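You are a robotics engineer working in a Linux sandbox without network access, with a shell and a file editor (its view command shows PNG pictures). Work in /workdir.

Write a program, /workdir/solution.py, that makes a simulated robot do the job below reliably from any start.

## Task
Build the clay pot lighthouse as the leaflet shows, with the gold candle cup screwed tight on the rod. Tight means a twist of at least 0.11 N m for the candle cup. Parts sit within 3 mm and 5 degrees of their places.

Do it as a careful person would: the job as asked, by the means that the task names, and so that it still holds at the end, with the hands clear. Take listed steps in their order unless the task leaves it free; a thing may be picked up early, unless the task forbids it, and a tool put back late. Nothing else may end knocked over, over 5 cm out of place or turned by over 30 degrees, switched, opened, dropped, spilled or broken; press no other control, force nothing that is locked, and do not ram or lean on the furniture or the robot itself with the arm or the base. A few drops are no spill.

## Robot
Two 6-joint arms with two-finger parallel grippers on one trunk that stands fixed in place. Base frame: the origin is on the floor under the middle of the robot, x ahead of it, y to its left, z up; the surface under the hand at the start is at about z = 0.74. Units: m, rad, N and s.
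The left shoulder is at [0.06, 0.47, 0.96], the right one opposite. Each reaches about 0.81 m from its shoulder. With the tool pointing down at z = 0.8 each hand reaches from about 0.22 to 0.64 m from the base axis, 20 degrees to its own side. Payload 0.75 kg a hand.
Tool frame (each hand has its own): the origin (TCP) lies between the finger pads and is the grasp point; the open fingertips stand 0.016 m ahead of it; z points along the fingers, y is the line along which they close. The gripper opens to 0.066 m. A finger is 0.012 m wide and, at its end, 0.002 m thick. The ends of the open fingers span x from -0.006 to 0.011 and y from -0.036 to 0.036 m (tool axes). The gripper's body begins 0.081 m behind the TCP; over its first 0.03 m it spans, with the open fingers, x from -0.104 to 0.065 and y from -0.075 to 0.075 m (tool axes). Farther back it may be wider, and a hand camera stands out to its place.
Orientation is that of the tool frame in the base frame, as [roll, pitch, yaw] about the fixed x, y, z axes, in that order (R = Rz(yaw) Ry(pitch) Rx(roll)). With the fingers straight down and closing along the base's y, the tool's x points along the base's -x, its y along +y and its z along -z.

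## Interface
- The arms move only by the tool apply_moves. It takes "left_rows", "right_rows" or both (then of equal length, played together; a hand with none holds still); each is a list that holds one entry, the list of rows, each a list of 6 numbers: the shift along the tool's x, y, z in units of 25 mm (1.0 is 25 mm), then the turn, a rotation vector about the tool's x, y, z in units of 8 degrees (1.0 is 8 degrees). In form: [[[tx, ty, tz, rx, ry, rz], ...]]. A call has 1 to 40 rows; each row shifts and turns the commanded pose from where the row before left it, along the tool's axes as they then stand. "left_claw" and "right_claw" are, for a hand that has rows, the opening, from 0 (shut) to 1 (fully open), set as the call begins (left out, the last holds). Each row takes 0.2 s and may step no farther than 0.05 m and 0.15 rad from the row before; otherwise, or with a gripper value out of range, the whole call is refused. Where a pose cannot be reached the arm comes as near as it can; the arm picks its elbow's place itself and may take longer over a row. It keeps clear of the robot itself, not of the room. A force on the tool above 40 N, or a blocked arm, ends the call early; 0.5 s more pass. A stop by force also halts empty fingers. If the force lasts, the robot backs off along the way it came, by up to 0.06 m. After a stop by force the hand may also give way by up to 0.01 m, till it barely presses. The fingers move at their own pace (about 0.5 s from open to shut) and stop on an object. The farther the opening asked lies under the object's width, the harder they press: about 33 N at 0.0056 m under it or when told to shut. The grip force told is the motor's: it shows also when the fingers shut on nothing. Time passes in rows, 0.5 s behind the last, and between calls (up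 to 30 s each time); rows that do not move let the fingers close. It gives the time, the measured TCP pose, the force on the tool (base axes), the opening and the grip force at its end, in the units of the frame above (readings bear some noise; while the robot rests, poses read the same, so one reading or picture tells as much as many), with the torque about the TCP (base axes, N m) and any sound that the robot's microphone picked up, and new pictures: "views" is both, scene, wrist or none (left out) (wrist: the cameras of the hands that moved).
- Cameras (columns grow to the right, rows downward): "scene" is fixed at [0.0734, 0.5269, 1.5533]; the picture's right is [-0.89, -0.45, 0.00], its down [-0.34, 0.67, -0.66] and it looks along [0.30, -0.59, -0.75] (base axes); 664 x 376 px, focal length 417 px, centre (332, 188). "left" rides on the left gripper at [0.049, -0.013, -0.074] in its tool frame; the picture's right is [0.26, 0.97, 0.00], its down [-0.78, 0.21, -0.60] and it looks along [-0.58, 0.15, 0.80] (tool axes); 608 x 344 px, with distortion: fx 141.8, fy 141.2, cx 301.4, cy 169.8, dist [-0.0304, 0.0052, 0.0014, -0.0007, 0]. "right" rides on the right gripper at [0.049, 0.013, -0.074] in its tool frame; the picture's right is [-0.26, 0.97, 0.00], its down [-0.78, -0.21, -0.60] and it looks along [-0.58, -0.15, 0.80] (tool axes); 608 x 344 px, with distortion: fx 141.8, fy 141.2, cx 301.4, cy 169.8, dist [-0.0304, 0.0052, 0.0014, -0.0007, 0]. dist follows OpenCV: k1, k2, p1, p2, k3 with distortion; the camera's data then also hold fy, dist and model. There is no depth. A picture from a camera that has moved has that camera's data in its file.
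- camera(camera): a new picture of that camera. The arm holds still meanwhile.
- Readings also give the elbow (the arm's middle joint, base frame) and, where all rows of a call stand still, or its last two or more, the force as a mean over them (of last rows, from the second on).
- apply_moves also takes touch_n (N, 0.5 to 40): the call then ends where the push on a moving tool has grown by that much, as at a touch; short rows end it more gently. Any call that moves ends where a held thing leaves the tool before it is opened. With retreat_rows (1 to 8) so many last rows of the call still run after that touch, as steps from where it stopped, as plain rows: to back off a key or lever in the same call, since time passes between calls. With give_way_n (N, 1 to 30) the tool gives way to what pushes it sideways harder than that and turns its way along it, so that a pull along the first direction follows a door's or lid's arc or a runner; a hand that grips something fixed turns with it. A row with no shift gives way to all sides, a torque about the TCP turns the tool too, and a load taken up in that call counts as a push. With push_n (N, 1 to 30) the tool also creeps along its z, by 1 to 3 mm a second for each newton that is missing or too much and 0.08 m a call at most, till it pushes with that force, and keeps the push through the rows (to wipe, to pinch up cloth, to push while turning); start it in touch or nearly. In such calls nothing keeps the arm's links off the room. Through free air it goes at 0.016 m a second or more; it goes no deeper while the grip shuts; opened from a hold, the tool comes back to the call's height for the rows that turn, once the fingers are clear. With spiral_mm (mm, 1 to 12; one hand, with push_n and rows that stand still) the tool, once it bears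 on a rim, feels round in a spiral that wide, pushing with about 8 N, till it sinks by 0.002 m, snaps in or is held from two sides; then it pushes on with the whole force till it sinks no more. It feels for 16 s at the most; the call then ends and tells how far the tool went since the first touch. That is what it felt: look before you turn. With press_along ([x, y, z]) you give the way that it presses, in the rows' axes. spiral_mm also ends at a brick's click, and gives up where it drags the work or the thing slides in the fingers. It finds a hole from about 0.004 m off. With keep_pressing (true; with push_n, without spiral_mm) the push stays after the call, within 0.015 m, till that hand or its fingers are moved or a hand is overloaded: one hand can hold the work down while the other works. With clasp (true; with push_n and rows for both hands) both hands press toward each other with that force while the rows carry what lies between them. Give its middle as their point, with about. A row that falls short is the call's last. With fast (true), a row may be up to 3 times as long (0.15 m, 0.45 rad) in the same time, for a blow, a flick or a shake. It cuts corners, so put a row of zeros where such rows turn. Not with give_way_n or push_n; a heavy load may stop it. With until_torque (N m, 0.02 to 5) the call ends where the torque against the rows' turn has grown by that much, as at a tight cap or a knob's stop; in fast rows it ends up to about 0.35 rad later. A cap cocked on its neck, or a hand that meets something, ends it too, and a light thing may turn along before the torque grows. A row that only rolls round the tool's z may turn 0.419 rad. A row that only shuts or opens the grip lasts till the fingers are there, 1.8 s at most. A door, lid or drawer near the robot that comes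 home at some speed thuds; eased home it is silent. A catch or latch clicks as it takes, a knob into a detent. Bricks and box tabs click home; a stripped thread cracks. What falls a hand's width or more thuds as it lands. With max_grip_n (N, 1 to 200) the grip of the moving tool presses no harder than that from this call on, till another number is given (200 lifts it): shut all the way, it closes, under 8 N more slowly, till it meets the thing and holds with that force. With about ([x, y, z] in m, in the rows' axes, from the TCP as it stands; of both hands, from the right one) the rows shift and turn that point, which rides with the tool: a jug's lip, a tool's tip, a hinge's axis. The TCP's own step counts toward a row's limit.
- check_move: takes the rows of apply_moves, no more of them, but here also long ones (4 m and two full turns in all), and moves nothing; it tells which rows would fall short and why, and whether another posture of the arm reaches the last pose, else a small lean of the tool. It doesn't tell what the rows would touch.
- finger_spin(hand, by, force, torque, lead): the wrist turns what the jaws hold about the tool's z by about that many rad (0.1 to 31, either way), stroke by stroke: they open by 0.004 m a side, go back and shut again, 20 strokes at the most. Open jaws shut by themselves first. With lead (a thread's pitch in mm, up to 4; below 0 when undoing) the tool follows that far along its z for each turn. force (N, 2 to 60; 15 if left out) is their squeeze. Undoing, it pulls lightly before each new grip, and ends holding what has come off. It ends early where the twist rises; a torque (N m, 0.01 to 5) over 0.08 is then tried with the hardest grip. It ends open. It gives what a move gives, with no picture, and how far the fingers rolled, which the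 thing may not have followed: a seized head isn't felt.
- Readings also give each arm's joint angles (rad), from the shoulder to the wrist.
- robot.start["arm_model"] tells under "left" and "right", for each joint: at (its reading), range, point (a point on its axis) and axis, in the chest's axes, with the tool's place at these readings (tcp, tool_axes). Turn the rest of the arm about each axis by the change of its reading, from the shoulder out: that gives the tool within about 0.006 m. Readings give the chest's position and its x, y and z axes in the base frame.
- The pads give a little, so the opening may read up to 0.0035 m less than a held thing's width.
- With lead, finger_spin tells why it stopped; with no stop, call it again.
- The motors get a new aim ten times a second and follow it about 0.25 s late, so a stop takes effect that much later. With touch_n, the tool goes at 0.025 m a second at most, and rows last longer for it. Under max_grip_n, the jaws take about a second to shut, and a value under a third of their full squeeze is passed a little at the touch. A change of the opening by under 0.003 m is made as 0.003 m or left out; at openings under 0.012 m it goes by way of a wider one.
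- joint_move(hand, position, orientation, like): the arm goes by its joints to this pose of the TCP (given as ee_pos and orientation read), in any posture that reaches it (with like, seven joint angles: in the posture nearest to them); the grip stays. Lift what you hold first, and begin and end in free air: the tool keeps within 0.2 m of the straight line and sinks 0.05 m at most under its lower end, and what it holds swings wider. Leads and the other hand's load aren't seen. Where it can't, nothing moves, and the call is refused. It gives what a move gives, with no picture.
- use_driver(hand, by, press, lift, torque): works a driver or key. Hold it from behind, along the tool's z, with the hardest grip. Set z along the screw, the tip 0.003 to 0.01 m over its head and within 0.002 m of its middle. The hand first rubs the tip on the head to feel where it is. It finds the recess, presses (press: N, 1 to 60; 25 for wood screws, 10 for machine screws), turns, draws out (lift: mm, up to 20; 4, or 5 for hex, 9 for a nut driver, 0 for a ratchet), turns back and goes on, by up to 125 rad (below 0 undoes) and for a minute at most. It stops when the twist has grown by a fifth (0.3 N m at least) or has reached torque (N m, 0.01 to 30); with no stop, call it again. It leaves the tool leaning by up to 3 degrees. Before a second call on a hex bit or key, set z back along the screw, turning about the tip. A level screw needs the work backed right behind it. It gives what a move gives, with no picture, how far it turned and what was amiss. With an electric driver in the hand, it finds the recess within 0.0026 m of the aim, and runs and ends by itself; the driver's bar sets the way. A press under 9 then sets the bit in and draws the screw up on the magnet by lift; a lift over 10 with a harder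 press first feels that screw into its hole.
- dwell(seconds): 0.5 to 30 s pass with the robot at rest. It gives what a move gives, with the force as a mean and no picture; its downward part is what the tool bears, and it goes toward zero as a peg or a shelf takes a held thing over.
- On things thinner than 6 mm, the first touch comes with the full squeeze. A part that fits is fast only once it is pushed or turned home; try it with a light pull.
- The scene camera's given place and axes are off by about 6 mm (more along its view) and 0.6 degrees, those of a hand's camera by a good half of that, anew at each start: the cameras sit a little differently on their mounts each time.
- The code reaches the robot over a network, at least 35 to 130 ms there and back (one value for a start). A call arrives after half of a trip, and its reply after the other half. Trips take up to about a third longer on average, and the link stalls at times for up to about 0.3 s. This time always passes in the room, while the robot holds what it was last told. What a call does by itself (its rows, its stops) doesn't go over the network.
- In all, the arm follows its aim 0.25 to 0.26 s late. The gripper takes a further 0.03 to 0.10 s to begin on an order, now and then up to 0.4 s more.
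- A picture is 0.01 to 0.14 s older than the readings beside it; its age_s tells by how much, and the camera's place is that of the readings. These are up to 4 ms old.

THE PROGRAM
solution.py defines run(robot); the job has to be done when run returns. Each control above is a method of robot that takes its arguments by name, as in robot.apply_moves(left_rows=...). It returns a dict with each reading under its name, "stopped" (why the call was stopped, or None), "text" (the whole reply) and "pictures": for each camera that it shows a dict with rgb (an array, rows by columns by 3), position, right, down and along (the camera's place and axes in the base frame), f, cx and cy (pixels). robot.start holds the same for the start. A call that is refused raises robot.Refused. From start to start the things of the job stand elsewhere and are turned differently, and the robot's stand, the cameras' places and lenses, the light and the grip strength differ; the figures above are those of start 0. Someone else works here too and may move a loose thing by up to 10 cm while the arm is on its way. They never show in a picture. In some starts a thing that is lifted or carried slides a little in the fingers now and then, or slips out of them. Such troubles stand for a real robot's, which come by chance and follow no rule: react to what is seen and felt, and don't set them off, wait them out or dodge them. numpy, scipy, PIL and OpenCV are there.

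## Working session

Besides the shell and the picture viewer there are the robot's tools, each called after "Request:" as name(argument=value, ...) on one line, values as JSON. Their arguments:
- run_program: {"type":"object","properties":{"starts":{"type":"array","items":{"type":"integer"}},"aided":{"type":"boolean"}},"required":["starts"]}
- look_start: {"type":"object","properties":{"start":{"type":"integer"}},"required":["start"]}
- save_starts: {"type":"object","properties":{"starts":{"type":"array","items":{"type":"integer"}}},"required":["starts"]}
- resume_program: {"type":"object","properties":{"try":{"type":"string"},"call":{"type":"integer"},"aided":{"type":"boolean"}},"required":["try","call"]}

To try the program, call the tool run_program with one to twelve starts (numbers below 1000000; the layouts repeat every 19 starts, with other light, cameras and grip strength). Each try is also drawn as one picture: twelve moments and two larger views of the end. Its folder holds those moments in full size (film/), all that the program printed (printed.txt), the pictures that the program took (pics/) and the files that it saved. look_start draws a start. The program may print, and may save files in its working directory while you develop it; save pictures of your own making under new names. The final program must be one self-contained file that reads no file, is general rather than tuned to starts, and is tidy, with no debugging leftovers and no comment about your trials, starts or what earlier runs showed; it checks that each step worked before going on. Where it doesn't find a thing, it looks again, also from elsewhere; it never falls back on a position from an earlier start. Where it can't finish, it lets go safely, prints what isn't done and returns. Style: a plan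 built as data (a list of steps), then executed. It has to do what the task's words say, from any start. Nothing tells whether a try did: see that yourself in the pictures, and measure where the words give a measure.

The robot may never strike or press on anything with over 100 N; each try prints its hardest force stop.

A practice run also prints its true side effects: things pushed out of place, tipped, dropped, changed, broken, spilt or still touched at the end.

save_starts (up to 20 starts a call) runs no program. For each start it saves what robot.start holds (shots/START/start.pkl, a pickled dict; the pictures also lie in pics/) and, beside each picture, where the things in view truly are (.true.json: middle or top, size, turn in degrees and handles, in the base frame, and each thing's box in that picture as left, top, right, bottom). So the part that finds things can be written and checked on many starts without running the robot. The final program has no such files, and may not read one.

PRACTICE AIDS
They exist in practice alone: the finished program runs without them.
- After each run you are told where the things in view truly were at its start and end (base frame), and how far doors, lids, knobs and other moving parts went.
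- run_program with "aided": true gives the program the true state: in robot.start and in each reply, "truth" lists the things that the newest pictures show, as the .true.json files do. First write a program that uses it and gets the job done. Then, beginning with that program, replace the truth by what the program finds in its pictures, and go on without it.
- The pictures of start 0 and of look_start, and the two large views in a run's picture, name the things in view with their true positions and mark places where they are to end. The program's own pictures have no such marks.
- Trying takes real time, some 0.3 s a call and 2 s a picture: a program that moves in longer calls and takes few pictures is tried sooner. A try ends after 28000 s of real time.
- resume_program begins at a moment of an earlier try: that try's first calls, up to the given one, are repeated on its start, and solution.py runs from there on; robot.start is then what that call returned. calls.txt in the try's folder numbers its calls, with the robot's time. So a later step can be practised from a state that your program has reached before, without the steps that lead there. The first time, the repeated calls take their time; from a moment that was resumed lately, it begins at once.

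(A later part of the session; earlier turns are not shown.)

Request:
run_program(starts=[320,321,322,323,324,325,326,327,328,329,330,331])

```text
start 320: the program ran to its end; ended at 972 s after 664 calls; force stops 0; side effects: none; picture: runs/045_start320/film.png
truly, at the start (base frame, m): lighthouse base middle [0.36, 0.099, 0.83], turned -117.0 degrees; large red pot middle [0.506, 0.433, 0.768], turned 152.0 degrees; medium white pot middle [0.428, -0.258, 0.764], turned 128.0 degrees; small blue pot middle [0.457, 0.309, 0.769], turned 104.0 degrees; gallery saucer middle [0.521, -0.237, 0.746], turned -86.0 degrees; battery candle middle [0.443, -0.031, 0.765], turned -89.0 degrees; lantern tube middle [0.361, 0.266, 0.779], turned 49.0 degrees; lighthouse roof middle [0.476, -0.113, 0.77], turned 81.0 degrees; candle cup middle [0.485, 0.112, 0.76], turned -166.0 degrees; lighthouse project board middle [0.51, 0.092, 0.744], turned -90.0 degrees; lighthouse leaflet middle [0.684, 0.092, 0.882], turned -90.0 degrees; teal t-shirt middle [0.478, -0.439, 0.772], its own corners (two of the hem, then the upper outer ends) [[0.453, -0.466, 0.741], [0.463, -0.407, 0.741], [0.448, -0.348, 0.741], [0.522, -0.483, 0.741]], the middle of its top edge [0.493, -0.415, 0.801], 19% lying open
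truly, at the end (base frame, m): lighthouse base middle [0.356, 0.115, 0.83], turned -118.0 degrees; large red pot middle [0.356, 0.113, 0.797], turned 106.0 degrees; medium white pot middle [0.355, 0.114, 0.841], turned -142.0 degrees; small blue pot middle [0.356, 0.114, 0.877], turned 53.0 degrees; gallery saucer middle [0.357, 0.115, 0.903], turned 3.0 degrees; lantern tube middle [0.357, 0.116, 0.931], turned 29.0 degrees; lighthouse roof middle [0.357, 0.115, 0.976], turned 153.0 degrees; teal t-shirt middle [0.478, -0.439, 0.772], its own corners (two of the hem, then the upper outer ends) [[0.453, -0.466, 0.741], [0.463, -0.407, 0.741], [0.448, -0.348, 0.741], [0.522, -0.483, 0.741]], the middle of its top edge [0.493, -0.415, 0.801], 19% lying open; lighthouse project board middle [0.51, 0.092, 0.744], turned -90.0 degrees
Could not put on the white pot: the white is not where it was
The cup is tight, the wrist reads 0.24 N m.
The lighthouse is built.

start 321: the program ran to its end; ended at 963 s after 697 calls; force stops 0; side effects: none; picture: runs/045_start321/film.png
truly, at the start (base frame, m): lighthouse base middle [0.48, 0.042, 0.83], turned -90.0 degrees; large red pot middle [0.527, 0.388, 0.768], turned -87.0 degrees; medium white pot middle [0.524, -0.183, 0.773], turned 66.0 degrees; small blue pot middle [0.42, 0.159, 0.769], turned -69.0 degrees; gallery saucer middle [0.544, -0.279, 0.746], turned -169.0 degrees; battery candle middle [0.355, 0.079, 0.765], turned 18.0 degrees; lantern tube middle [0.374, 0.256, 0.779], turned -68.0 degrees; lighthouse roof middle [0.515, -0.088, 0.77], turned 57.0 degrees; candle cup middle [0.407, 0.35, 0.751], turned -29.0 degrees; lighthouse project board middle [0.56, 0.042, 0.744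], turned -90.0 degrees
truly, at the end (base frame, m): lighthouse base middle [0.355, -0.063, 0.83], turned -115.0 degrees; large red pot middle [0.355, -0.063, 0.797], turned -102.0 degrees; medium white pot middle [0.354, -0.063, 0.841], turned 78.0 degrees; small blue pot middle [0.354, -0.063, 0.877], turned -49.0 degrees; gallery saucer middle [0.354, -0.063, 0.903], turned -146.0 degrees; lantern tube middle [0.355, -0.062, 0.931], turned -27.0 degrees; lighthouse roof middle [0.355, -0.061, 0.976], turned 72.0 degrees; teal t-shirt middle [0.528, -0.489, 0.772], its own corners (two of the hem, then the upper outer ends) [[0.503, -0.516, 0.741], [0.513, -0.457, 0.741], [0.498, -0.398, 0.741], [0.572, -0.533, 0.741]], the middle of its top edge [0.543, -0.465, 0.801], 19% lying open
The cup is tight, the wrist reads 0.29 N m.
The lighthouse is built.

start 322: the program ran to its end; ended at 1011 s after 719 calls; force stops 0; side effects: none; picture: runs/045_start322/film.png
truly, at the start (base frame, m): lighthouse base middle [0.43, -0.008, 0.83], turned -90.0 degrees; large red pot middle [0.494, 0.207, 0.777], turned -94.0 degrees; medium white pot middle [0.381, -0.134, 0.773], turned -176.0 degrees; small blue pot middle [0.419, 0.325, 0.76], turned 127.0 degrees; gallery saucer middle [0.416, -0.345, 0.746], turned -83.0 degrees; battery candle middle [0.294, -0.042, 0.765], turned -178.0 degrees; lantern tube middle [0.407, 0.19, 0.779], turned 166.0 degrees; lighthouse roof middle [0.514, -0.24, 0.77], turned -61.0 degrees; candle cup middle [0.315, 0.263, 0.756], turned 9.0 degrees; lighthouse project board middle [0.51, -0.008, 0.744], turned -90.0 degrees; lighthouse leaflet middle [0.684, -0.008, 0.882], turned -90.0 degrees
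truly, at the end (base frame, m): lighthouse base middle [0.356, 0.069, 0.83], turned -90.0 degrees; large red pot middle [0.356, 0.068, 0.797], turned -128.0 degrees; medium white pot middle [0.356, 0.07, 0.841], turned 134.0 degrees; small blue pot middle [0.355, 0.069, 0.877], turned 88.0 degrees; gallery saucer middle [0.356, 0.07, 0.903], turned -122.0 degrees; lantern tube middle [0.355, 0.068, 0.931], turned 150.0 degrees; lighthouse roof middle [0.355, 0.069, 0.976], turned -76.0 degrees; teal t-shirt middle [0.478, -0.539, 0.772], its own corners (two of the hem, then the upper outer ends) [[0.453, -0.566, 0.741], [0.463, -0.507, 0.741], [0.448, -0.448, 0.741], [0.522, -0.583, 0.741]], the middle of its top edge [0.493, -0.515, 0.801], 19% lying open
The cup is tight, the wrist reads 0.30 N m.
The lighthouse is built.

start 323: the program ran to its end; ended at 1478 s after 912 calls; force stops 0; side effects: none; picture: runs/045_start323/film.png
truly, at the start (base frame, m): lighthouse base middle [0.48, -0.008, 0.83], turned -90.0 degrees; large red pot middle [0.46, 0.223, 0.777], turned -122.0 degrees; medium white pot middle [0.347, -0.324, 0.764], turned -108.0 degrees; small blue pot middle [0.595, 0.239, 0.769], turned -84.0 degrees; gallery saucer middle [0.563, -0.274, 0.754], turned 21.0 degrees; battery candle middle [0.361, -0.005, 0.765], turned 52.0 degrees; lantern tube middle [0.361, 0.087, 0.779], turned 3.0 degrees; lighthouse roof middle [0.443, -0.208, 0.77], turned 10.0 degrees; candle cup middle [0.441, 0.329, 0.751], turned -174.0 degrees; lighthouse project board middle [0.56, -0.008, 0.744], turned -90.0 degrees
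truly, at the end (base frame, m): lighthouse base middle [0.415, -0.111, 0.83], turned -109.0 degrees; large red pot middle [0.415, -0.113, 0.797], turned 104.0 degrees; medium white pot middle [0.416, -0.112, 0.841], turned -102.0 degrees; small blue pot middle [0.416, -0.111, 0.877], turned -163.0 degrees; gallery saucer middle [0.415, -0.11, 0.903], turned 33.0 degrees; lantern tube middle [0.415, -0.111, 0.931], turned -12.0 degrees; lighthouse roof middle [0.415, -0.11, 0.976], turned 5.0 degrees; teal t-shirt middle [0.528, -0.539, 0.772], its own corners (two of the hem, then the upper outer ends) [[0.503, -0.566, 0.741], [0.513, -0.507, 0.741], [0.498, -0.448, 0.741], [0.572, -0.583, 0.741]], the middle of its top edge [0.543, -0.515, 0.801], 19% lying open
Could not start the cup on the rod: stopped in row 15 (left hand): the held thing left the tool; the commanded pose is now the measured one
The cup is tight, the wrist reads 0.24 N m.
The lighthouse is built.

start 324: the program ran to its end; ended at 919 s after 662 calls; force stops 0; side effects: none; picture: runs/045_start324/film.png
truly, at the start (base frame, m): lighthouse base middle [0.476, 0.017, 0.83], turned -71.0 degrees; large red pot middle [0.509, 0.165, 0.777], turned 144.0 degrees; medium white pot middle [0.364, 0.152, 0.773], turned 1.0 degrees; small blue pot middle [0.431, -0.106, 0.769], turned -24.0 degrees; gallery saucer middle [0.472, -0.364, 0.746], turned 171.0 degrees; battery candle middle [0.542, -0.267, 0.765], turned 84.0 degrees; lantern tube middle [0.313, 0.263, 0.777], turned 11.0 degrees; lighthouse roof middle [0.468, -0.187, 0.77], turned -5.0 degrees; candle cup middle [0.466, 0.344, 0.751], turned 17.0 degrees; lighthouse project board middle [0.51,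 -0.008, 0.744], turned -90.0 degrees; lighthouse leaflet middle [0.684, -0.008, 0.882], turned -90.0 degrees
truly, at the end (base frame, m): lighthouse base middle [0.326, -0.035, 0.83], turned -85.0 degrees; large red pot middle [0.326, -0.035, 0.797], turned 133.0 degrees; medium white pot middle [0.326, -0.036, 0.841], turned -17.0 degrees; small blue pot middle [0.325, -0.035, 0.877], turned -16.0 degrees; gallery saucer middle [0.325, -0.034, 0.903], turned -146.0 degrees; lantern tube middle [0.325, -0.034, 0.931], turned -125.0 degrees; lighthouse roof middle [0.325, -0.035, 0.976], turned 18.0 degrees; teal t-shirt middle [0.478, -0.539, 0.772], its own corners (two of the hem, then the upper outer ends) [[0.453, -0.566, 0.741], [0.463, -0.507, 0.741], [0.448, -0.448, 0.741], [0.522, -0.583, 0.741]], the middle of its top edge [0.493, -0.515, 0.801], 19% lying open
The cup is tight, the wrist reads 0.26 N m.
The lighthouse is built.

start 325: the program ran to its end; ended at 998 s after 699 calls; force stops 0; side effects: none; picture: runs/045_start325/film.png
truly, at the start (base frame, m): lighthouse base middle [0.425, -0.043, 0.83], turned -91.0 degrees; large red pot middle [0.504, 0.201, 0.777], turned 145.0 degrees; medium white pot middle [0.358, -0.183, 0.773], turned -37.0 degrees; small blue pot middle [0.308, -0.061, 0.769], turned 45.0 degrees; gallery saucer middle [0.47, -0.197, 0.755], turned 23.0 degrees; battery candle middle [0.532, -0.391, 0.756], turned 174.0 degrees; lantern tube middle [0.391, 0.116, 0.779], turned 28.0 degrees; lighthouse roof middle [0.414, -0.385, 0.761], turned -23.0 degrees; candle cup middle [0.402, 0.251, 0.751], turned -112.0 degrees; lighthouse project board middle [0.505, -0.044, 0.744], turned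 -91.0 degrees; lighthouse leaflet middle [0.678, -0.046, 0.882], turned -91.0 degrees
truly, at the end (base frame, m): lighthouse base middle [0.414, -0.093, 0.83], turned -123.0 degrees; large red pot middle [0.413, -0.093, 0.797], turned 34.0 degrees; medium white pot middle [0.413, -0.093, 0.841], turned -64.0 degrees; small blue pot middle [0.415, -0.093, 0.877], turned -1.0 degrees; gallery saucer middle [0.413, -0.093, 0.903], turned 0.0 degrees; lantern tube middle [0.414, -0.093, 0.931], turned -15.0 degrees; lighthouse roof middle [0.414, -0.094, 0.976], turned 10.0 degrees; teal t-shirt middle [0.478, -0.589, 0.772], its own corners (two of the hem, then the upper outer ends) [[0.453, -0.616, 0.741], [0.463, -0.557, 0.741], [0.448, -0.498, 0.741], [0.522, -0.633, 0.741]], the middle of its top edge [0.493, -0.565, 0.801], 19% lying open
Could not put on the blue pot: stopped in row 10 (right hand): the held thing left the tool; the commanded pose is now the measured one
The cup is tight, the wrist reads 0.24 N m.
The lighthouse is built.

start 326: the program ran to its end; ended at 939 s after 681 calls; force stops 0; side effects: none; picture: runs/045_start326/film.png
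truly, at the start (base frame, m): lighthouse base middle [0.406, 0.086, 0.83], turned 62.0 degrees; large red pot middle [0.552, 0.217, 0.777], turned -101.0 degrees; medium white pot middle [0.485, -0.146, 0.773], turned 141.0 degrees; small blue pot middle [0.411, 0.227, 0.769], turned -82.0 degrees; gallery saucer middle [0.553, -0.246, 0.755], turned 7.0 degrees; battery candle middle [0.344, -0.291, 0.761], turned -112.0 degrees; lantern tube middle [0.57, 0.13, 0.779], turned 167.0 degrees; lighthouse roof middle [0.422, -0.05, 0.77], turned 109.0 degrees; candle cup middle [0.403, 0.294, 0.751], turned 85.0 degrees; lighthouse project board middle [0.538, -0.014, 0.744], turned -89.0 degrees; lighthouse leaflet middle [0.712, -0.012, 0.882], turned -89.0 degrees
truly, at the end (base frame, m): lighthouse base middle [0.396, 0.105, 0.83], turned 29.0 degrees; large red pot middle [0.396, 0.104, 0.797], turned -175.0 degrees; medium white pot middle [0.396, 0.104, 0.841], turned 178.0 degrees; small blue pot middle [0.396, 0.104, 0.877], turned -130.0 degrees; gallery saucer middle [0.396, 0.104, 0.903], turned 60.0 degrees; lantern tube middle [0.397, 0.104, 0.931], turned 153.0 degrees; lighthouse roof middle [0.397, 0.104, 0.976], turned 117.0 degrees; teal t-shirt middle [0.478, -0.538, 0.772], its own corners (two of the hem, then the upper outer ends) [[0.453, -0.566, 0.741], [0.464, -0.507, 0.741], [0.448, -0.448, 0.741], [0.523, -0.583, 0.741]], the middle of its top edge [0.493, -0.515, 0.801], 19% lying open
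The cup is tight, the wrist reads 0.27 N m.
The lighthouse is built.

start 327: the program ran to its end; ended at 871 s after 624 calls; force stops 0; side effects: none; picture: runs/045_start327/film.png
truly, at the start (base frame, m): lighthouse base middle [0.372, -0.097, 0.83], turned -46.0 degrees; large red pot middle [0.304, 0.204, 0.774], turned 5.0 degrees; medium white pot middle [0.291, -0.304, 0.773], turned 3.0 degrees; small blue pot middle [0.5, 0.093, 0.769], turned -88.0 degrees; gallery saucer middle [0.426, -0.31, 0.755], turned -19.0 degrees; battery candle middle [0.526, -0.323, 0.765], turned 109.0 degrees; lantern tube middle [0.406, 0.068, 0.779], turned 26.0 degrees; lighthouse roof middle [0.365, -0.469, 0.761], turned 71.0 degrees; candle cup middle [0.502, -0.01, 0.76], turned 153.0 degrees; lighthouse project board middle [0.473, -0.066, 0.744], turned -87.0 degrees; lighthouse leaflet middle [0.647, -0.058, 0.882], turned -87.0 degrees; teal t-shirt middle [0.428, -0.639, 0.772], its own corners (two of the hem, then the upper outer ends) [[0.403, -0.666, 0.741], [0.413, -0.607, 0.741], [0.398, -0.548, 0.741], [0.472, -0.683, 0.741]], the middle of its top edge [0.443, -0.615, 0.801], 19% lying open
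truly, at the end (base frame, m): lighthouse base middle [0.369, -0.117, 0.83], turned -66.0 degrees; large red pot middle [0.368, -0.118, 0.797], turned -142.0 degrees; medium white pot middle [0.369, -0.117, 0.841], turned 2.0 degrees; small blue pot middle [0.369, -0.118, 0.877], turned -100.0 degrees; gallery saucer middle [0.369, -0.118, 0.903], turned -8.0 degrees; lantern tube middle [0.369, -0.118, 0.931], turned 15.0 degrees; lighthouse roof middle [0.369, -0.118, 0.976], turned 120.0 degrees; teal t-shirt middle [0.428, -0.639, 0.772], its own corners (two of the hem, then the upper outer ends) [[0.403, -0.666, 0.741], [0.413, -0.607, 0.741], [0.398, -0.548, 0.741], [0.472, -0.683, 0.741]], the middle of its top edge [0.443, -0.615, 0.801], 19% lying open; lighthouse project board middle [0.473, -0.066, 0.744], turned -87.0 degrees
The cup is tight, the wrist reads 0.25 N m.
The lighthouse is built.

start 328: the program ran to its end; ended at 934 s after 644 calls; force stops 0; side effects: none; picture: runs/045_start328/film.png
truly, at the start (base frame, m): lighthouse base middle [0.385, -0.057, 0.83], turned -87.0 degrees; large red pot middle [0.285, 0.317, 0.768], turned -167.0 degrees; medium white pot middle [0.375, -0.177, 0.773], turned 115.0 degrees; small blue pot middle [0.481, 0.321, 0.76], turned 173.0 degrees; gallery saucer middle [0.473, -0.307, 0.755], turned 9.0 degrees; battery candle middle [0.272, -0.228, 0.765], turned -103.0 degrees; lantern tube middle [0.46, 0.174, 0.779], turned 62.0 degrees; lighthouse roof middle [0.487, -0.181, 0.77], turned -111.0 degrees; candle cup middle [0.325, 0.125, 0.76], turned -50.0 degrees; lighthouse project board middle [0.465, -0.052, 0.744], turned -87.0 degrees; teal t-shirt middle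 [0.428, -0.539, 0.772], its own corners (two of the hem, then the upper outer ends) [[0.403, -0.566, 0.741], [0.413, -0.507, 0.741], [0.398, -0.448, 0.741], [0.472, -0.583, 0.741]], the middle of its top edge [0.443, -0.515, 0.801], 19% lying open; lighthouse leaflet middle [0.638, -0.042, 0.882], turned -87.0 degrees
truly, at the end (base frame, m): lighthouse base middle [0.338, -0.062, 0.83], turned -109.0 degrees; large red pot middle [0.337, -0.062, 0.797], turned -137.0 degrees; medium white pot middle [0.338, -0.062, 0.841], turned 99.0 degrees; small blue pot middle [0.337, -0.062, 0.877], turned 151.0 degrees; gallery saucer middle [0.338, -0.062, 0.903], turned 14.0 degrees; lantern tube middle [0.339, -0.062, 0.931], turned 85.0 degrees; lighthouse roof middle [0.338, -0.063, 0.976], turned -87.0 degrees; teal t-shirt middle [0.428, -0.539, 0.772], its own corners (two of the hem, then the upper outer ends) [[0.403, -0.566, 0.741], [0.413, -0.507, 0.741], [0.398, -0.448, 0.741], [0.472, -0.583, 0.741]], the middle of its top edge [0.443, -0.515, 0.801], 19% lying open; lighthouse project board middle [0.465, -0.052, 0.744], turned -87.0 degrees
The cup is tight, the wrist reads 0.28 N m.
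The lighthouse is built.

start 329: the program ran to its end; ended at 919 s after 669 calls; force stops 0; side effects: none; picture: runs/045_start329/film.png
truly, at the start (base frame, m): lighthouse base middle [0.48, -0.058, 0.83], turned -90.0 degrees; large red pot middle [0.565, 0.217, 0.774], turned -12.0 degrees; medium white pot middle [0.507, -0.189, 0.773], turned -36.0 degrees; small blue pot middle [0.483, 0.068, 0.769], turned 124.0 degrees; gallery saucer middle [0.497, -0.316, 0.755], turned -164.0 degrees; battery candle middle [0.369, -0.272, 0.765], turned -172.0 degrees; lantern tube middle [0.351, 0.274, 0.77], turned -43.0 degrees; lighthouse roof middle [0.412, -0.415, 0.761], turned -79.0 degrees; candle cup middle [0.568, 0.122, 0.76], turned -19.0 degrees; lighthouse project board middle [0.56, -0.058, 0.744], turned -90.0 degrees; lighthouse leaflet middle [0.734, -0.058, 0.882], turned -90.0 degrees
truly, at the end (base frame, m): lighthouse base middle [0.364, -0.059, 0.83], turned -94.0 degrees; large red pot middle [0.363, -0.06, 0.797], turned -118.0 degrees; medium white pot middle [0.364, -0.059, 0.841], turned -27.0 degrees; small blue pot middle [0.363, -0.059, 0.877], turned 97.0 degrees; gallery saucer middle [0.363, -0.058, 0.903], turned -139.0 degrees; lantern tube middle [0.364, -0.059, 0.931], turned 20.0 degrees; lighthouse roof middle [0.363, -0.059, 0.976], turned -34.0 degrees; teal t-shirt middle [0.528, -0.589, 0.772], its own corners (two of the hem, then the upper outer ends) [[0.503, -0.616, 0.741], [0.513, -0.557, 0.741], [0.498, -0.498, 0.741], [0.572, -0.633, 0.741]], the middle of its top edge [0.543, -0.565, 0.801], 19% lying open
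The cup is tight, the wrist reads 0.24 N m.
The lighthouse is built.

start 330: the program ran to its end; ended at 933 s after 683 calls; force stops 0; side effects: none; picture: runs/045_start330/film.png
truly, at the start (base frame, m): lighthouse base middle [0.41, 0.045, 0.83], turned 152.0 degrees; large red pot middle [0.435, 0.299, 0.777], turned -23.0 degrees; medium white pot middle [0.368, -0.276, 0.764], turned 101.0 degrees; small blue pot middle [0.317, 0.387, 0.76], turned 135.0 degrees; gallery saucer middle [0.462, -0.223, 0.754], turned -171.0 degrees; battery candle middle [0.349, 0.163, 0.765], turned -2.0 degrees; lantern tube middle [0.289, 0.062, 0.779], turned -176.0 degrees; lighthouse roof middle [0.387, -0.087, 0.77], turned -78.0 degrees; candle cup middle [0.28, -0.067, 0.76], turned -10.0 degrees; lighthouse project board middle [0.46, 0.042, 0.744], turned -90.0 degrees; lighthouse leaflet middle [0.634, 0.042, 0.882], turned -90.0 degrees; teal t-shirt middle [0.428, -0.489, 0.772], its own corners (two of the hem, then the upper outer ends) [[0.403, -0.516, 0.741], [0.413, -0.457, 0.741], [0.398, -0.398, 0.741], [0.472, -0.533, 0.741]], the middle of its top edge [0.443, -0.465, 0.801], 19% lying open
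truly, at the end (base frame, m): lighthouse base middle [0.398, 0.073, 0.83], turned 124.0 degrees; large red pot middle [0.398, 0.074, 0.797], turned 26.0 degrees; medium white pot middle [0.397, 0.074, 0.841], turned 11.0 degrees; small blue pot middle [0.397, 0.073, 0.877], turned -167.0 degrees; gallery saucer middle [0.397, 0.074, 0.903], turned -75.0 degrees; lantern tube middle [0.398, 0.073, 0.931], turned -165.0 degrees; lighthouse roof middle [0.397, 0.074, 0.976], turned -65.0 degrees; teal t-shirt middle [0.428, -0.489, 0.772], its own corners (two of the hem, then the upper outer ends) [[0.403, -0.516, 0.741], [0.413, -0.457, 0.741], [0.398, -0.398, 0.741], [0.472, -0.533, 0.741]], the middle of its top edge [0.443, -0.465, 0.801], 19% lying open; lighthouse project board middle [0.46, 0.042, 0.744], turned -90.0 degrees
The cup is tight, the wrist reads 0.24 N m.
The lighthouse is built.

start 331: the program ran to its end; ended at 1031 s after 747 calls; force stops 0; side effects: none; picture: runs/045_start331/film.png
truly, at the start (base frame, m): lighthouse base middle [0.49, -0.039, 0.83], turned -93.0 degrees; large red pot middle [0.44, 0.096, 0.777], turned 152.0 degrees; medium white pot middle [0.443, -0.192, 0.773], turned -71.0 degrees; small blue pot middle [0.365, -0.094, 0.769], turned -105.0 degrees; gallery saucer middle [0.575, -0.196, 0.755], turned 86.0 degrees; battery candle middle [0.505, -0.399, 0.756], turned -18.0 degrees; lantern tube middle [0.594, 0.089, 0.779], turned -139.0 degrees; lighthouse roof middle [0.377, -0.382, 0.761], turned -31.0 degrees; candle cup middle [0.404, 0.271, 0.751], turned 65.0 degrees; lighthouse project board middle [0.57, -0.043, 0.744], turned -93.0 degrees
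truly, at the end (base frame, m): lighthouse base middle [0.359, -0.07, 0.83], turned -106.0 degrees; large red pot middle [0.359, -0.071, 0.797], turned 168.0 degrees; medium white pot middle [0.36, -0.071, 0.841], turned -73.0 degrees; small blue pot middle [0.358, -0.07, 0.877], turned -171.0 degrees; gallery saucer middle [0.359, -0.069, 0.903], turned 92.0 degrees; lantern tube middle [0.358, -0.07, 0.931], turned -162.0 degrees; lighthouse roof middle [0.359, -0.071, 0.976], turned 7.0 degrees; teal t-shirt middle [0.528, -0.588, 0.772], its own corners (two of the hem, then the upper outer ends) [[0.503, -0.616, 0.741], [0.514, -0.557, 0.741], [0.498, -0.498, 0.741], [0.573, -0.633, 0.741]], the middle of its top edge [0.543, -0.565, 0.801], 19% lying open
The cup is tight, the wrist reads 0.26 N m.
The lighthouse is built.
```

```bash
cd /workdir && cat dev/ends.py && OMP_NUM_THREADS=1 python3 dev/ends.py 045 320:0.356:0.115 321:0.355:-0.063 322:0.356:0.069 323:0.415:-0.111 324:0.326:-0.035 325:0.414:-0.093 326:0.396:0.105 327:0.369:-0.117 328:0.338:-0.062 329:0.364:-0.059 330:0.398:0.073 331:0.359:-0.07; ls runs/045_start320 runs/045_start320/film; for s in 320 323 325; do echo == $s; cat runs/045_start$s/printed.txt; done
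```

```text
# usage: ends.py run  start:x:y ...  -> tmp/ends.png : last side view of the lantern for each try
import sys,glob,json,cv2,numpy as np,re
def crop(f,p,half=0.062,size=300):
    j=json.load(open(f.replace('.png','.json')));im=cv2.imread(f)
    c=np.array(j['position']);R=np.array([j['right'],j['down'],j['along']]).T
    z=(p-c)/np.linalg.norm(p-c);x=np.cross(z,[0,0,1.]);x/=np.linalg.norm(x);y=np.cross(z,x)
    u,v=np.meshgrid(np.linspace(-half*.66,half*.66,int(size*.66)),np.linspace(-half,half,size))
    P=(p+u[...,None]*x+v[...,None]*y-c)@R
    K=np.array([[j['f'],0,j['cx']],[0,j.get('fy',j['f']),j['cy']],[0,0,1]])
    px=cv2.projectPoints(P.reshape(-1,3),np.zeros(3),np.zeros(3),K,np.array(j['dist'],float))[0].reshape(*u.shape,2).astype('f4')
    return cv2.remap(im,px,None,cv2.INTER_CUBIC)
if __name__=='__main__':
    run=sys.argv[1];out=[]
    for a in sys.argv[2:]:
        s,x,y=a.split(':');p=np.array([float(x),float(y),.94])
        fs=sorted(glob.glob(f'runs/{run}_start{s}/pics/*.png'),key=lambda f:int(re.search(r'(\d+)_\w+\.png',f)[1]))
        im=crop(fs[-1],p);cv2.putText(im,s,(3,18),0,.6,(0,0,255),2);out.append(im)
    while len(out)%6: out.append(out[0]*0)
    cv2.imwrite('tmp/ends.png',np.vstack([np.hstack(out[i:i+6]) for i in range(0,len(out),6)]))
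runs/045_start320:
calls.txt
film
film.png
pics
printed.txt
solution.py

runs/045_start320/film:
00_0s.png
01_44s.png
02_79s.png
03_120s.png
04_167s.png
05_234s.png
06_329s.png
07_453s.png
08_620s.png
09_724s.png
10_849s.png
11_972s.png
== 320
Could not put on the white pot: the white is not where it was
The cup is tight, the wrist reads 0.24 N m.
The lighthouse is built.
== 323
Could not start the cup on the rod: stopped in row 15 (left hand): the held thing left the tool; the commanded pose is now the measured one
The cup is tight, the wrist reads 0.24 N m.
The lighthouse is built.
== 325
Could not put on the blue pot: stopped in row 10 (right hand): the held thing left the tool; the commanded pose is now the measured one
The cup is tight, the wrist reads 0.24 N m.
The lighthouse is built.
```

View /workdir/runs/045_start323/film.png

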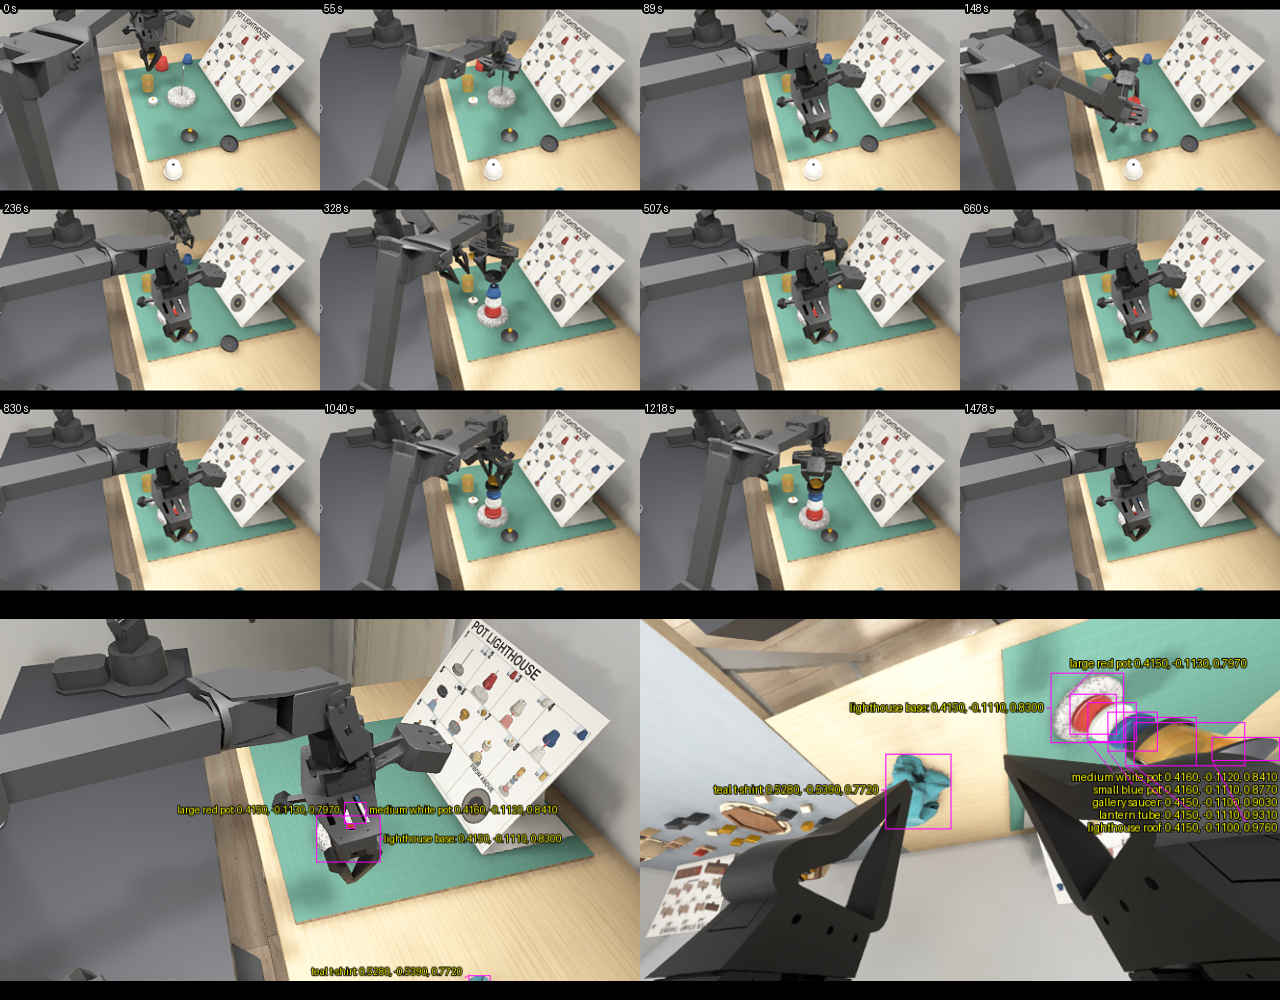

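View /workdir/tmp/ends.png

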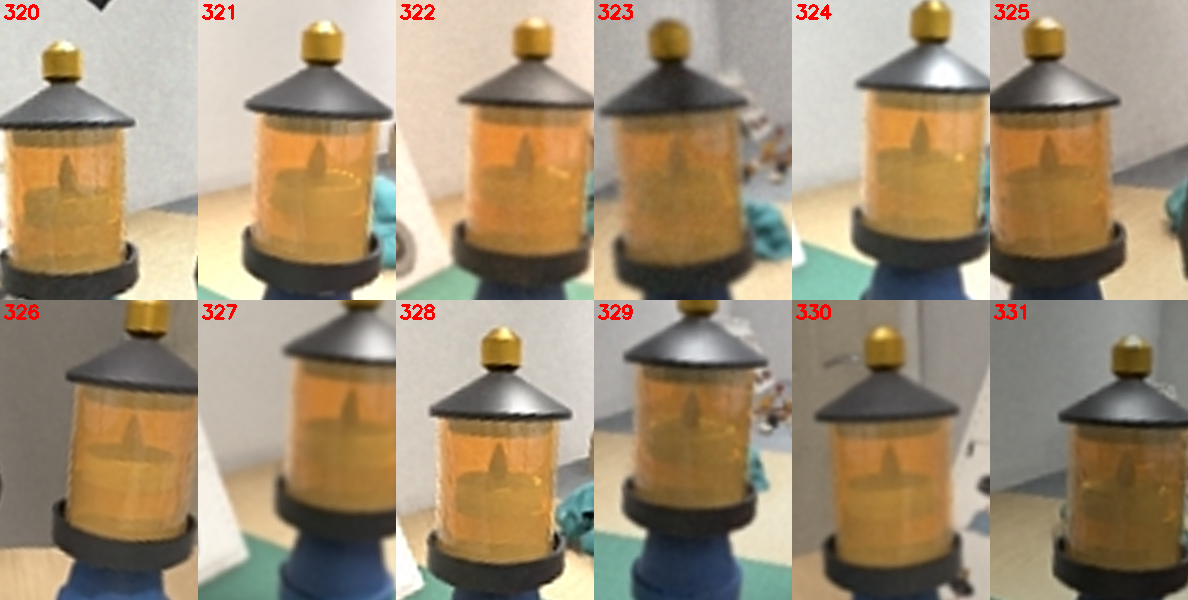

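```bash
cd /workdir && for s in $(seq 320 331); do cmp runs/045_start$s/solution.py solution.py || echo differs $s; done; grep -n -i -E "truth|open\(|pickle|imwrite|debug|start [0-9]|trial|earlier run" solution.py | head; sed -n 1,40p solution.py; echo ...; cat src/j_run.py; for s in $(seq 320 331); do echo $s $(grep -c -i "thud" runs/045_start$s/calls.txt) $(grep -c -i "crack" runs/045_start$s/calls.txt); done; head -5 runs/045_start323/calls.txt
```

```text
"""Builds the clay pot lighthouse with two arms and their hand cameras."""
import contextlib
import itertools
from collections import Counter
from dataclasses import dataclass

import cv2
import numpy as np
from scipy.sparse.csgraph import dijkstra
from scipy.spatial.distance import cdist
from scipy.spatial.transform import Rotation

MM = 1e-3
DEG = np.pi / 180
UP = np.array([0.0, 0.0, 1.0])


# ---------------------------------------------------------------- geometry

def unit(v):
    return v / np.maximum(np.linalg.norm(v, axis=-1, keepdims=True), 1e-12)


def length(v):
    return float(np.linalg.norm(v))


def distances(points, p):
    """How far points lie from another as seen from above."""
    return np.linalg.norm((points - p)[..., :2], axis=-1)


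def rot(w):
    return cv2.Rodrigues(np.asarray(w, float))[0]


def rotvec(R):
    return Rotation.from_matrix(R).as_rotvec()


...


# ---------------------------------------------------------------- the plan

ROD_TOP = 161.5
PLAN = [
    ("find the parts", Builder.survey),
    ("set up the base", Builder.site),
    ("put on the red pot", Builder.mount, Fit("red", "base", ROD_TOP, 52.5, 20, 0.9)),
    ("put on the white pot", Builder.mount, Fit("white", "base", ROD_TOP, 44.5, 68, 0.9)),
    ("put on the blue pot", Builder.mount, Fit("blue", "base", ROD_TOP, 36.5, 108, 0.9)),
    ("put on the saucer", Builder.mount, Fit("saucer", "base", ROD_TOP, 0, 148, 0.7)),
    ("start the cup on the rod", Builder.mount, Fit("cup", "base", ROD_TOP, 0, 158, 0.6)),
    ("screw the cup tight", Builder.screw, Fit("cup", "base", ROD_TOP, 0, 152, 0.3)),
    ("put the candle in the cup", Builder.mount, Fit("candle", "cup", 23.3, 0, 168.5, 0.9, overlook=18)),
    ("put the tube over the candle", Builder.mount, Fit("tube", "cup", 23.3, 0, 152, 1.2)),
    ("put the roof on the tube", Builder.mount, Fit("roof", "tube", 61.2, 0, 205.7, 1.5, loose=True)),
    ("draw the hands back", Builder.finish),
]
ATTEMPTS = 8


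def run(robot):
    """Works through the plan. After a halt it begins anew; a step that is done already passes at once."""
    builder, halts, halt = Builder(robot), Counter(), None
    pending = PLAN
    while max(halts.values(), default=0) < ATTEMPTS:
        try:
            if halt:
                builder.recover(halt)
            for number, (_, action, *arguments) in enumerate(PLAN):
                pending = PLAN[number:]
                action(builder, *arguments)
            print("The lighthouse is built.")
            return
        except Exception as trouble:
            halt = trouble
            halts[pending[0][0]] += 1
            print(f"Could not {pending[0][0]}: {halt}")
        builder.recover(halt)
    builder.give_up()
    print("Not done:", "; ".join(step[0] for step in pending))
320 0 0
321 0 0
322 0 0
323 0 0
324 0 0
325 0 0
326 0 0
327 0 0
328 0 0
329 0 0
330 0 0
331 0 0
1 3.2 s apply_moves
2 4.0 s joint_move
3 5.8 s apply_moves
4 6.6 s joint_move
5 7.4 s apply_moves
```

View /workdir/runs/045_start325/film.png

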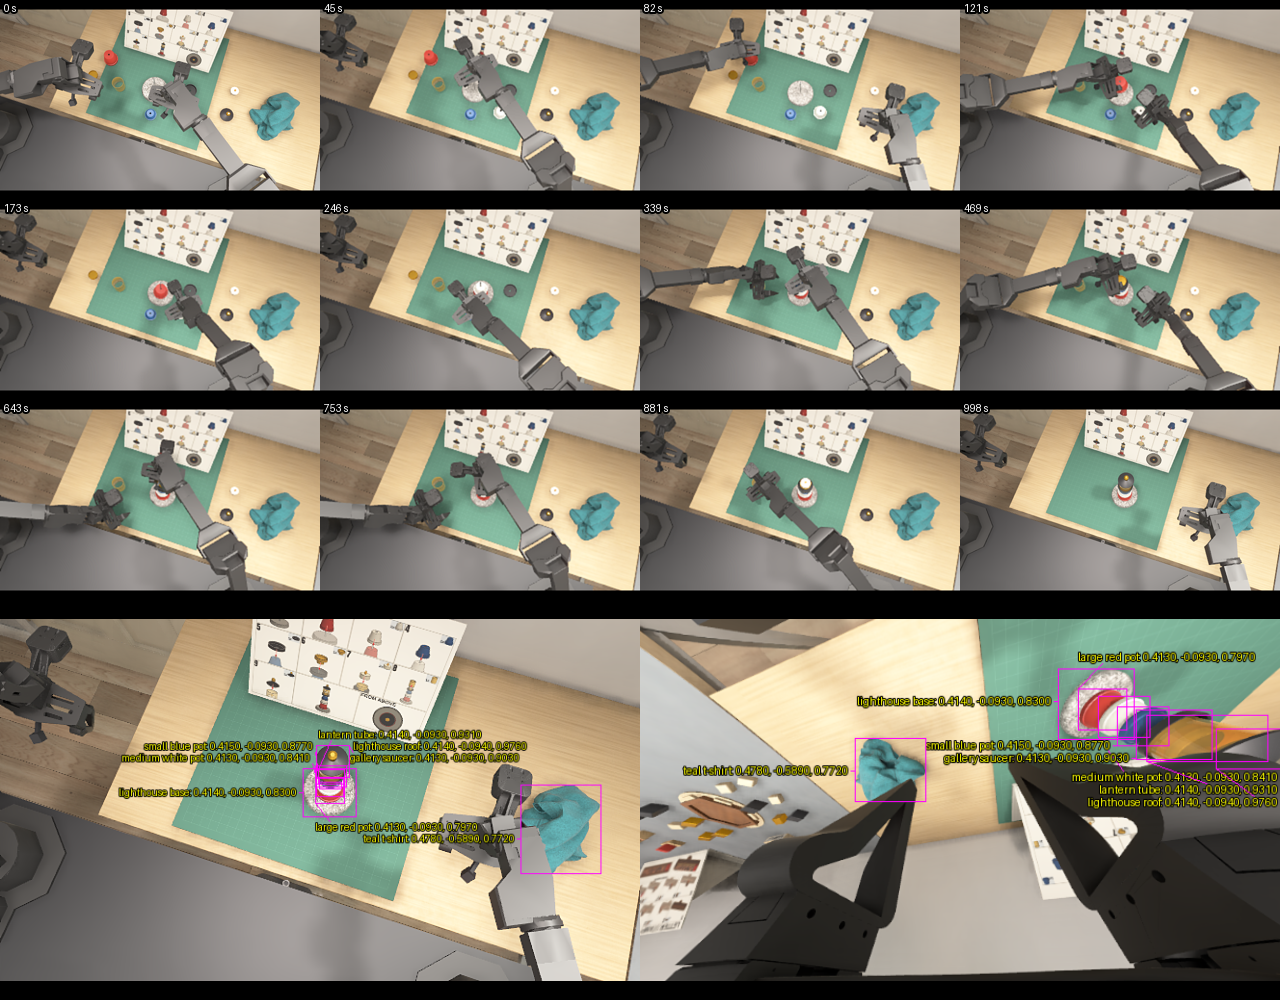

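View /workdir/runs/045_start320/film.png

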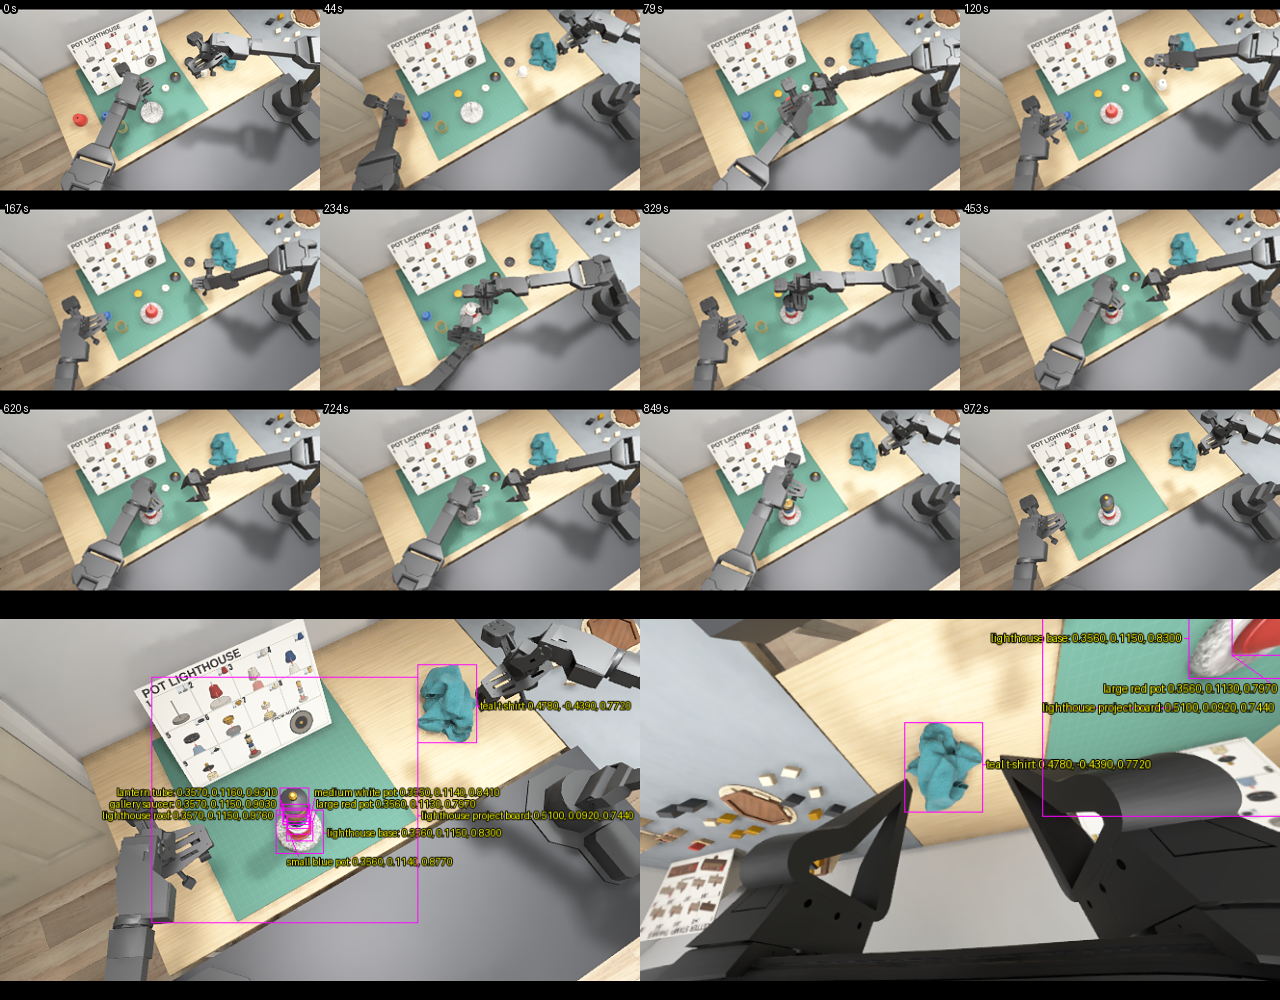

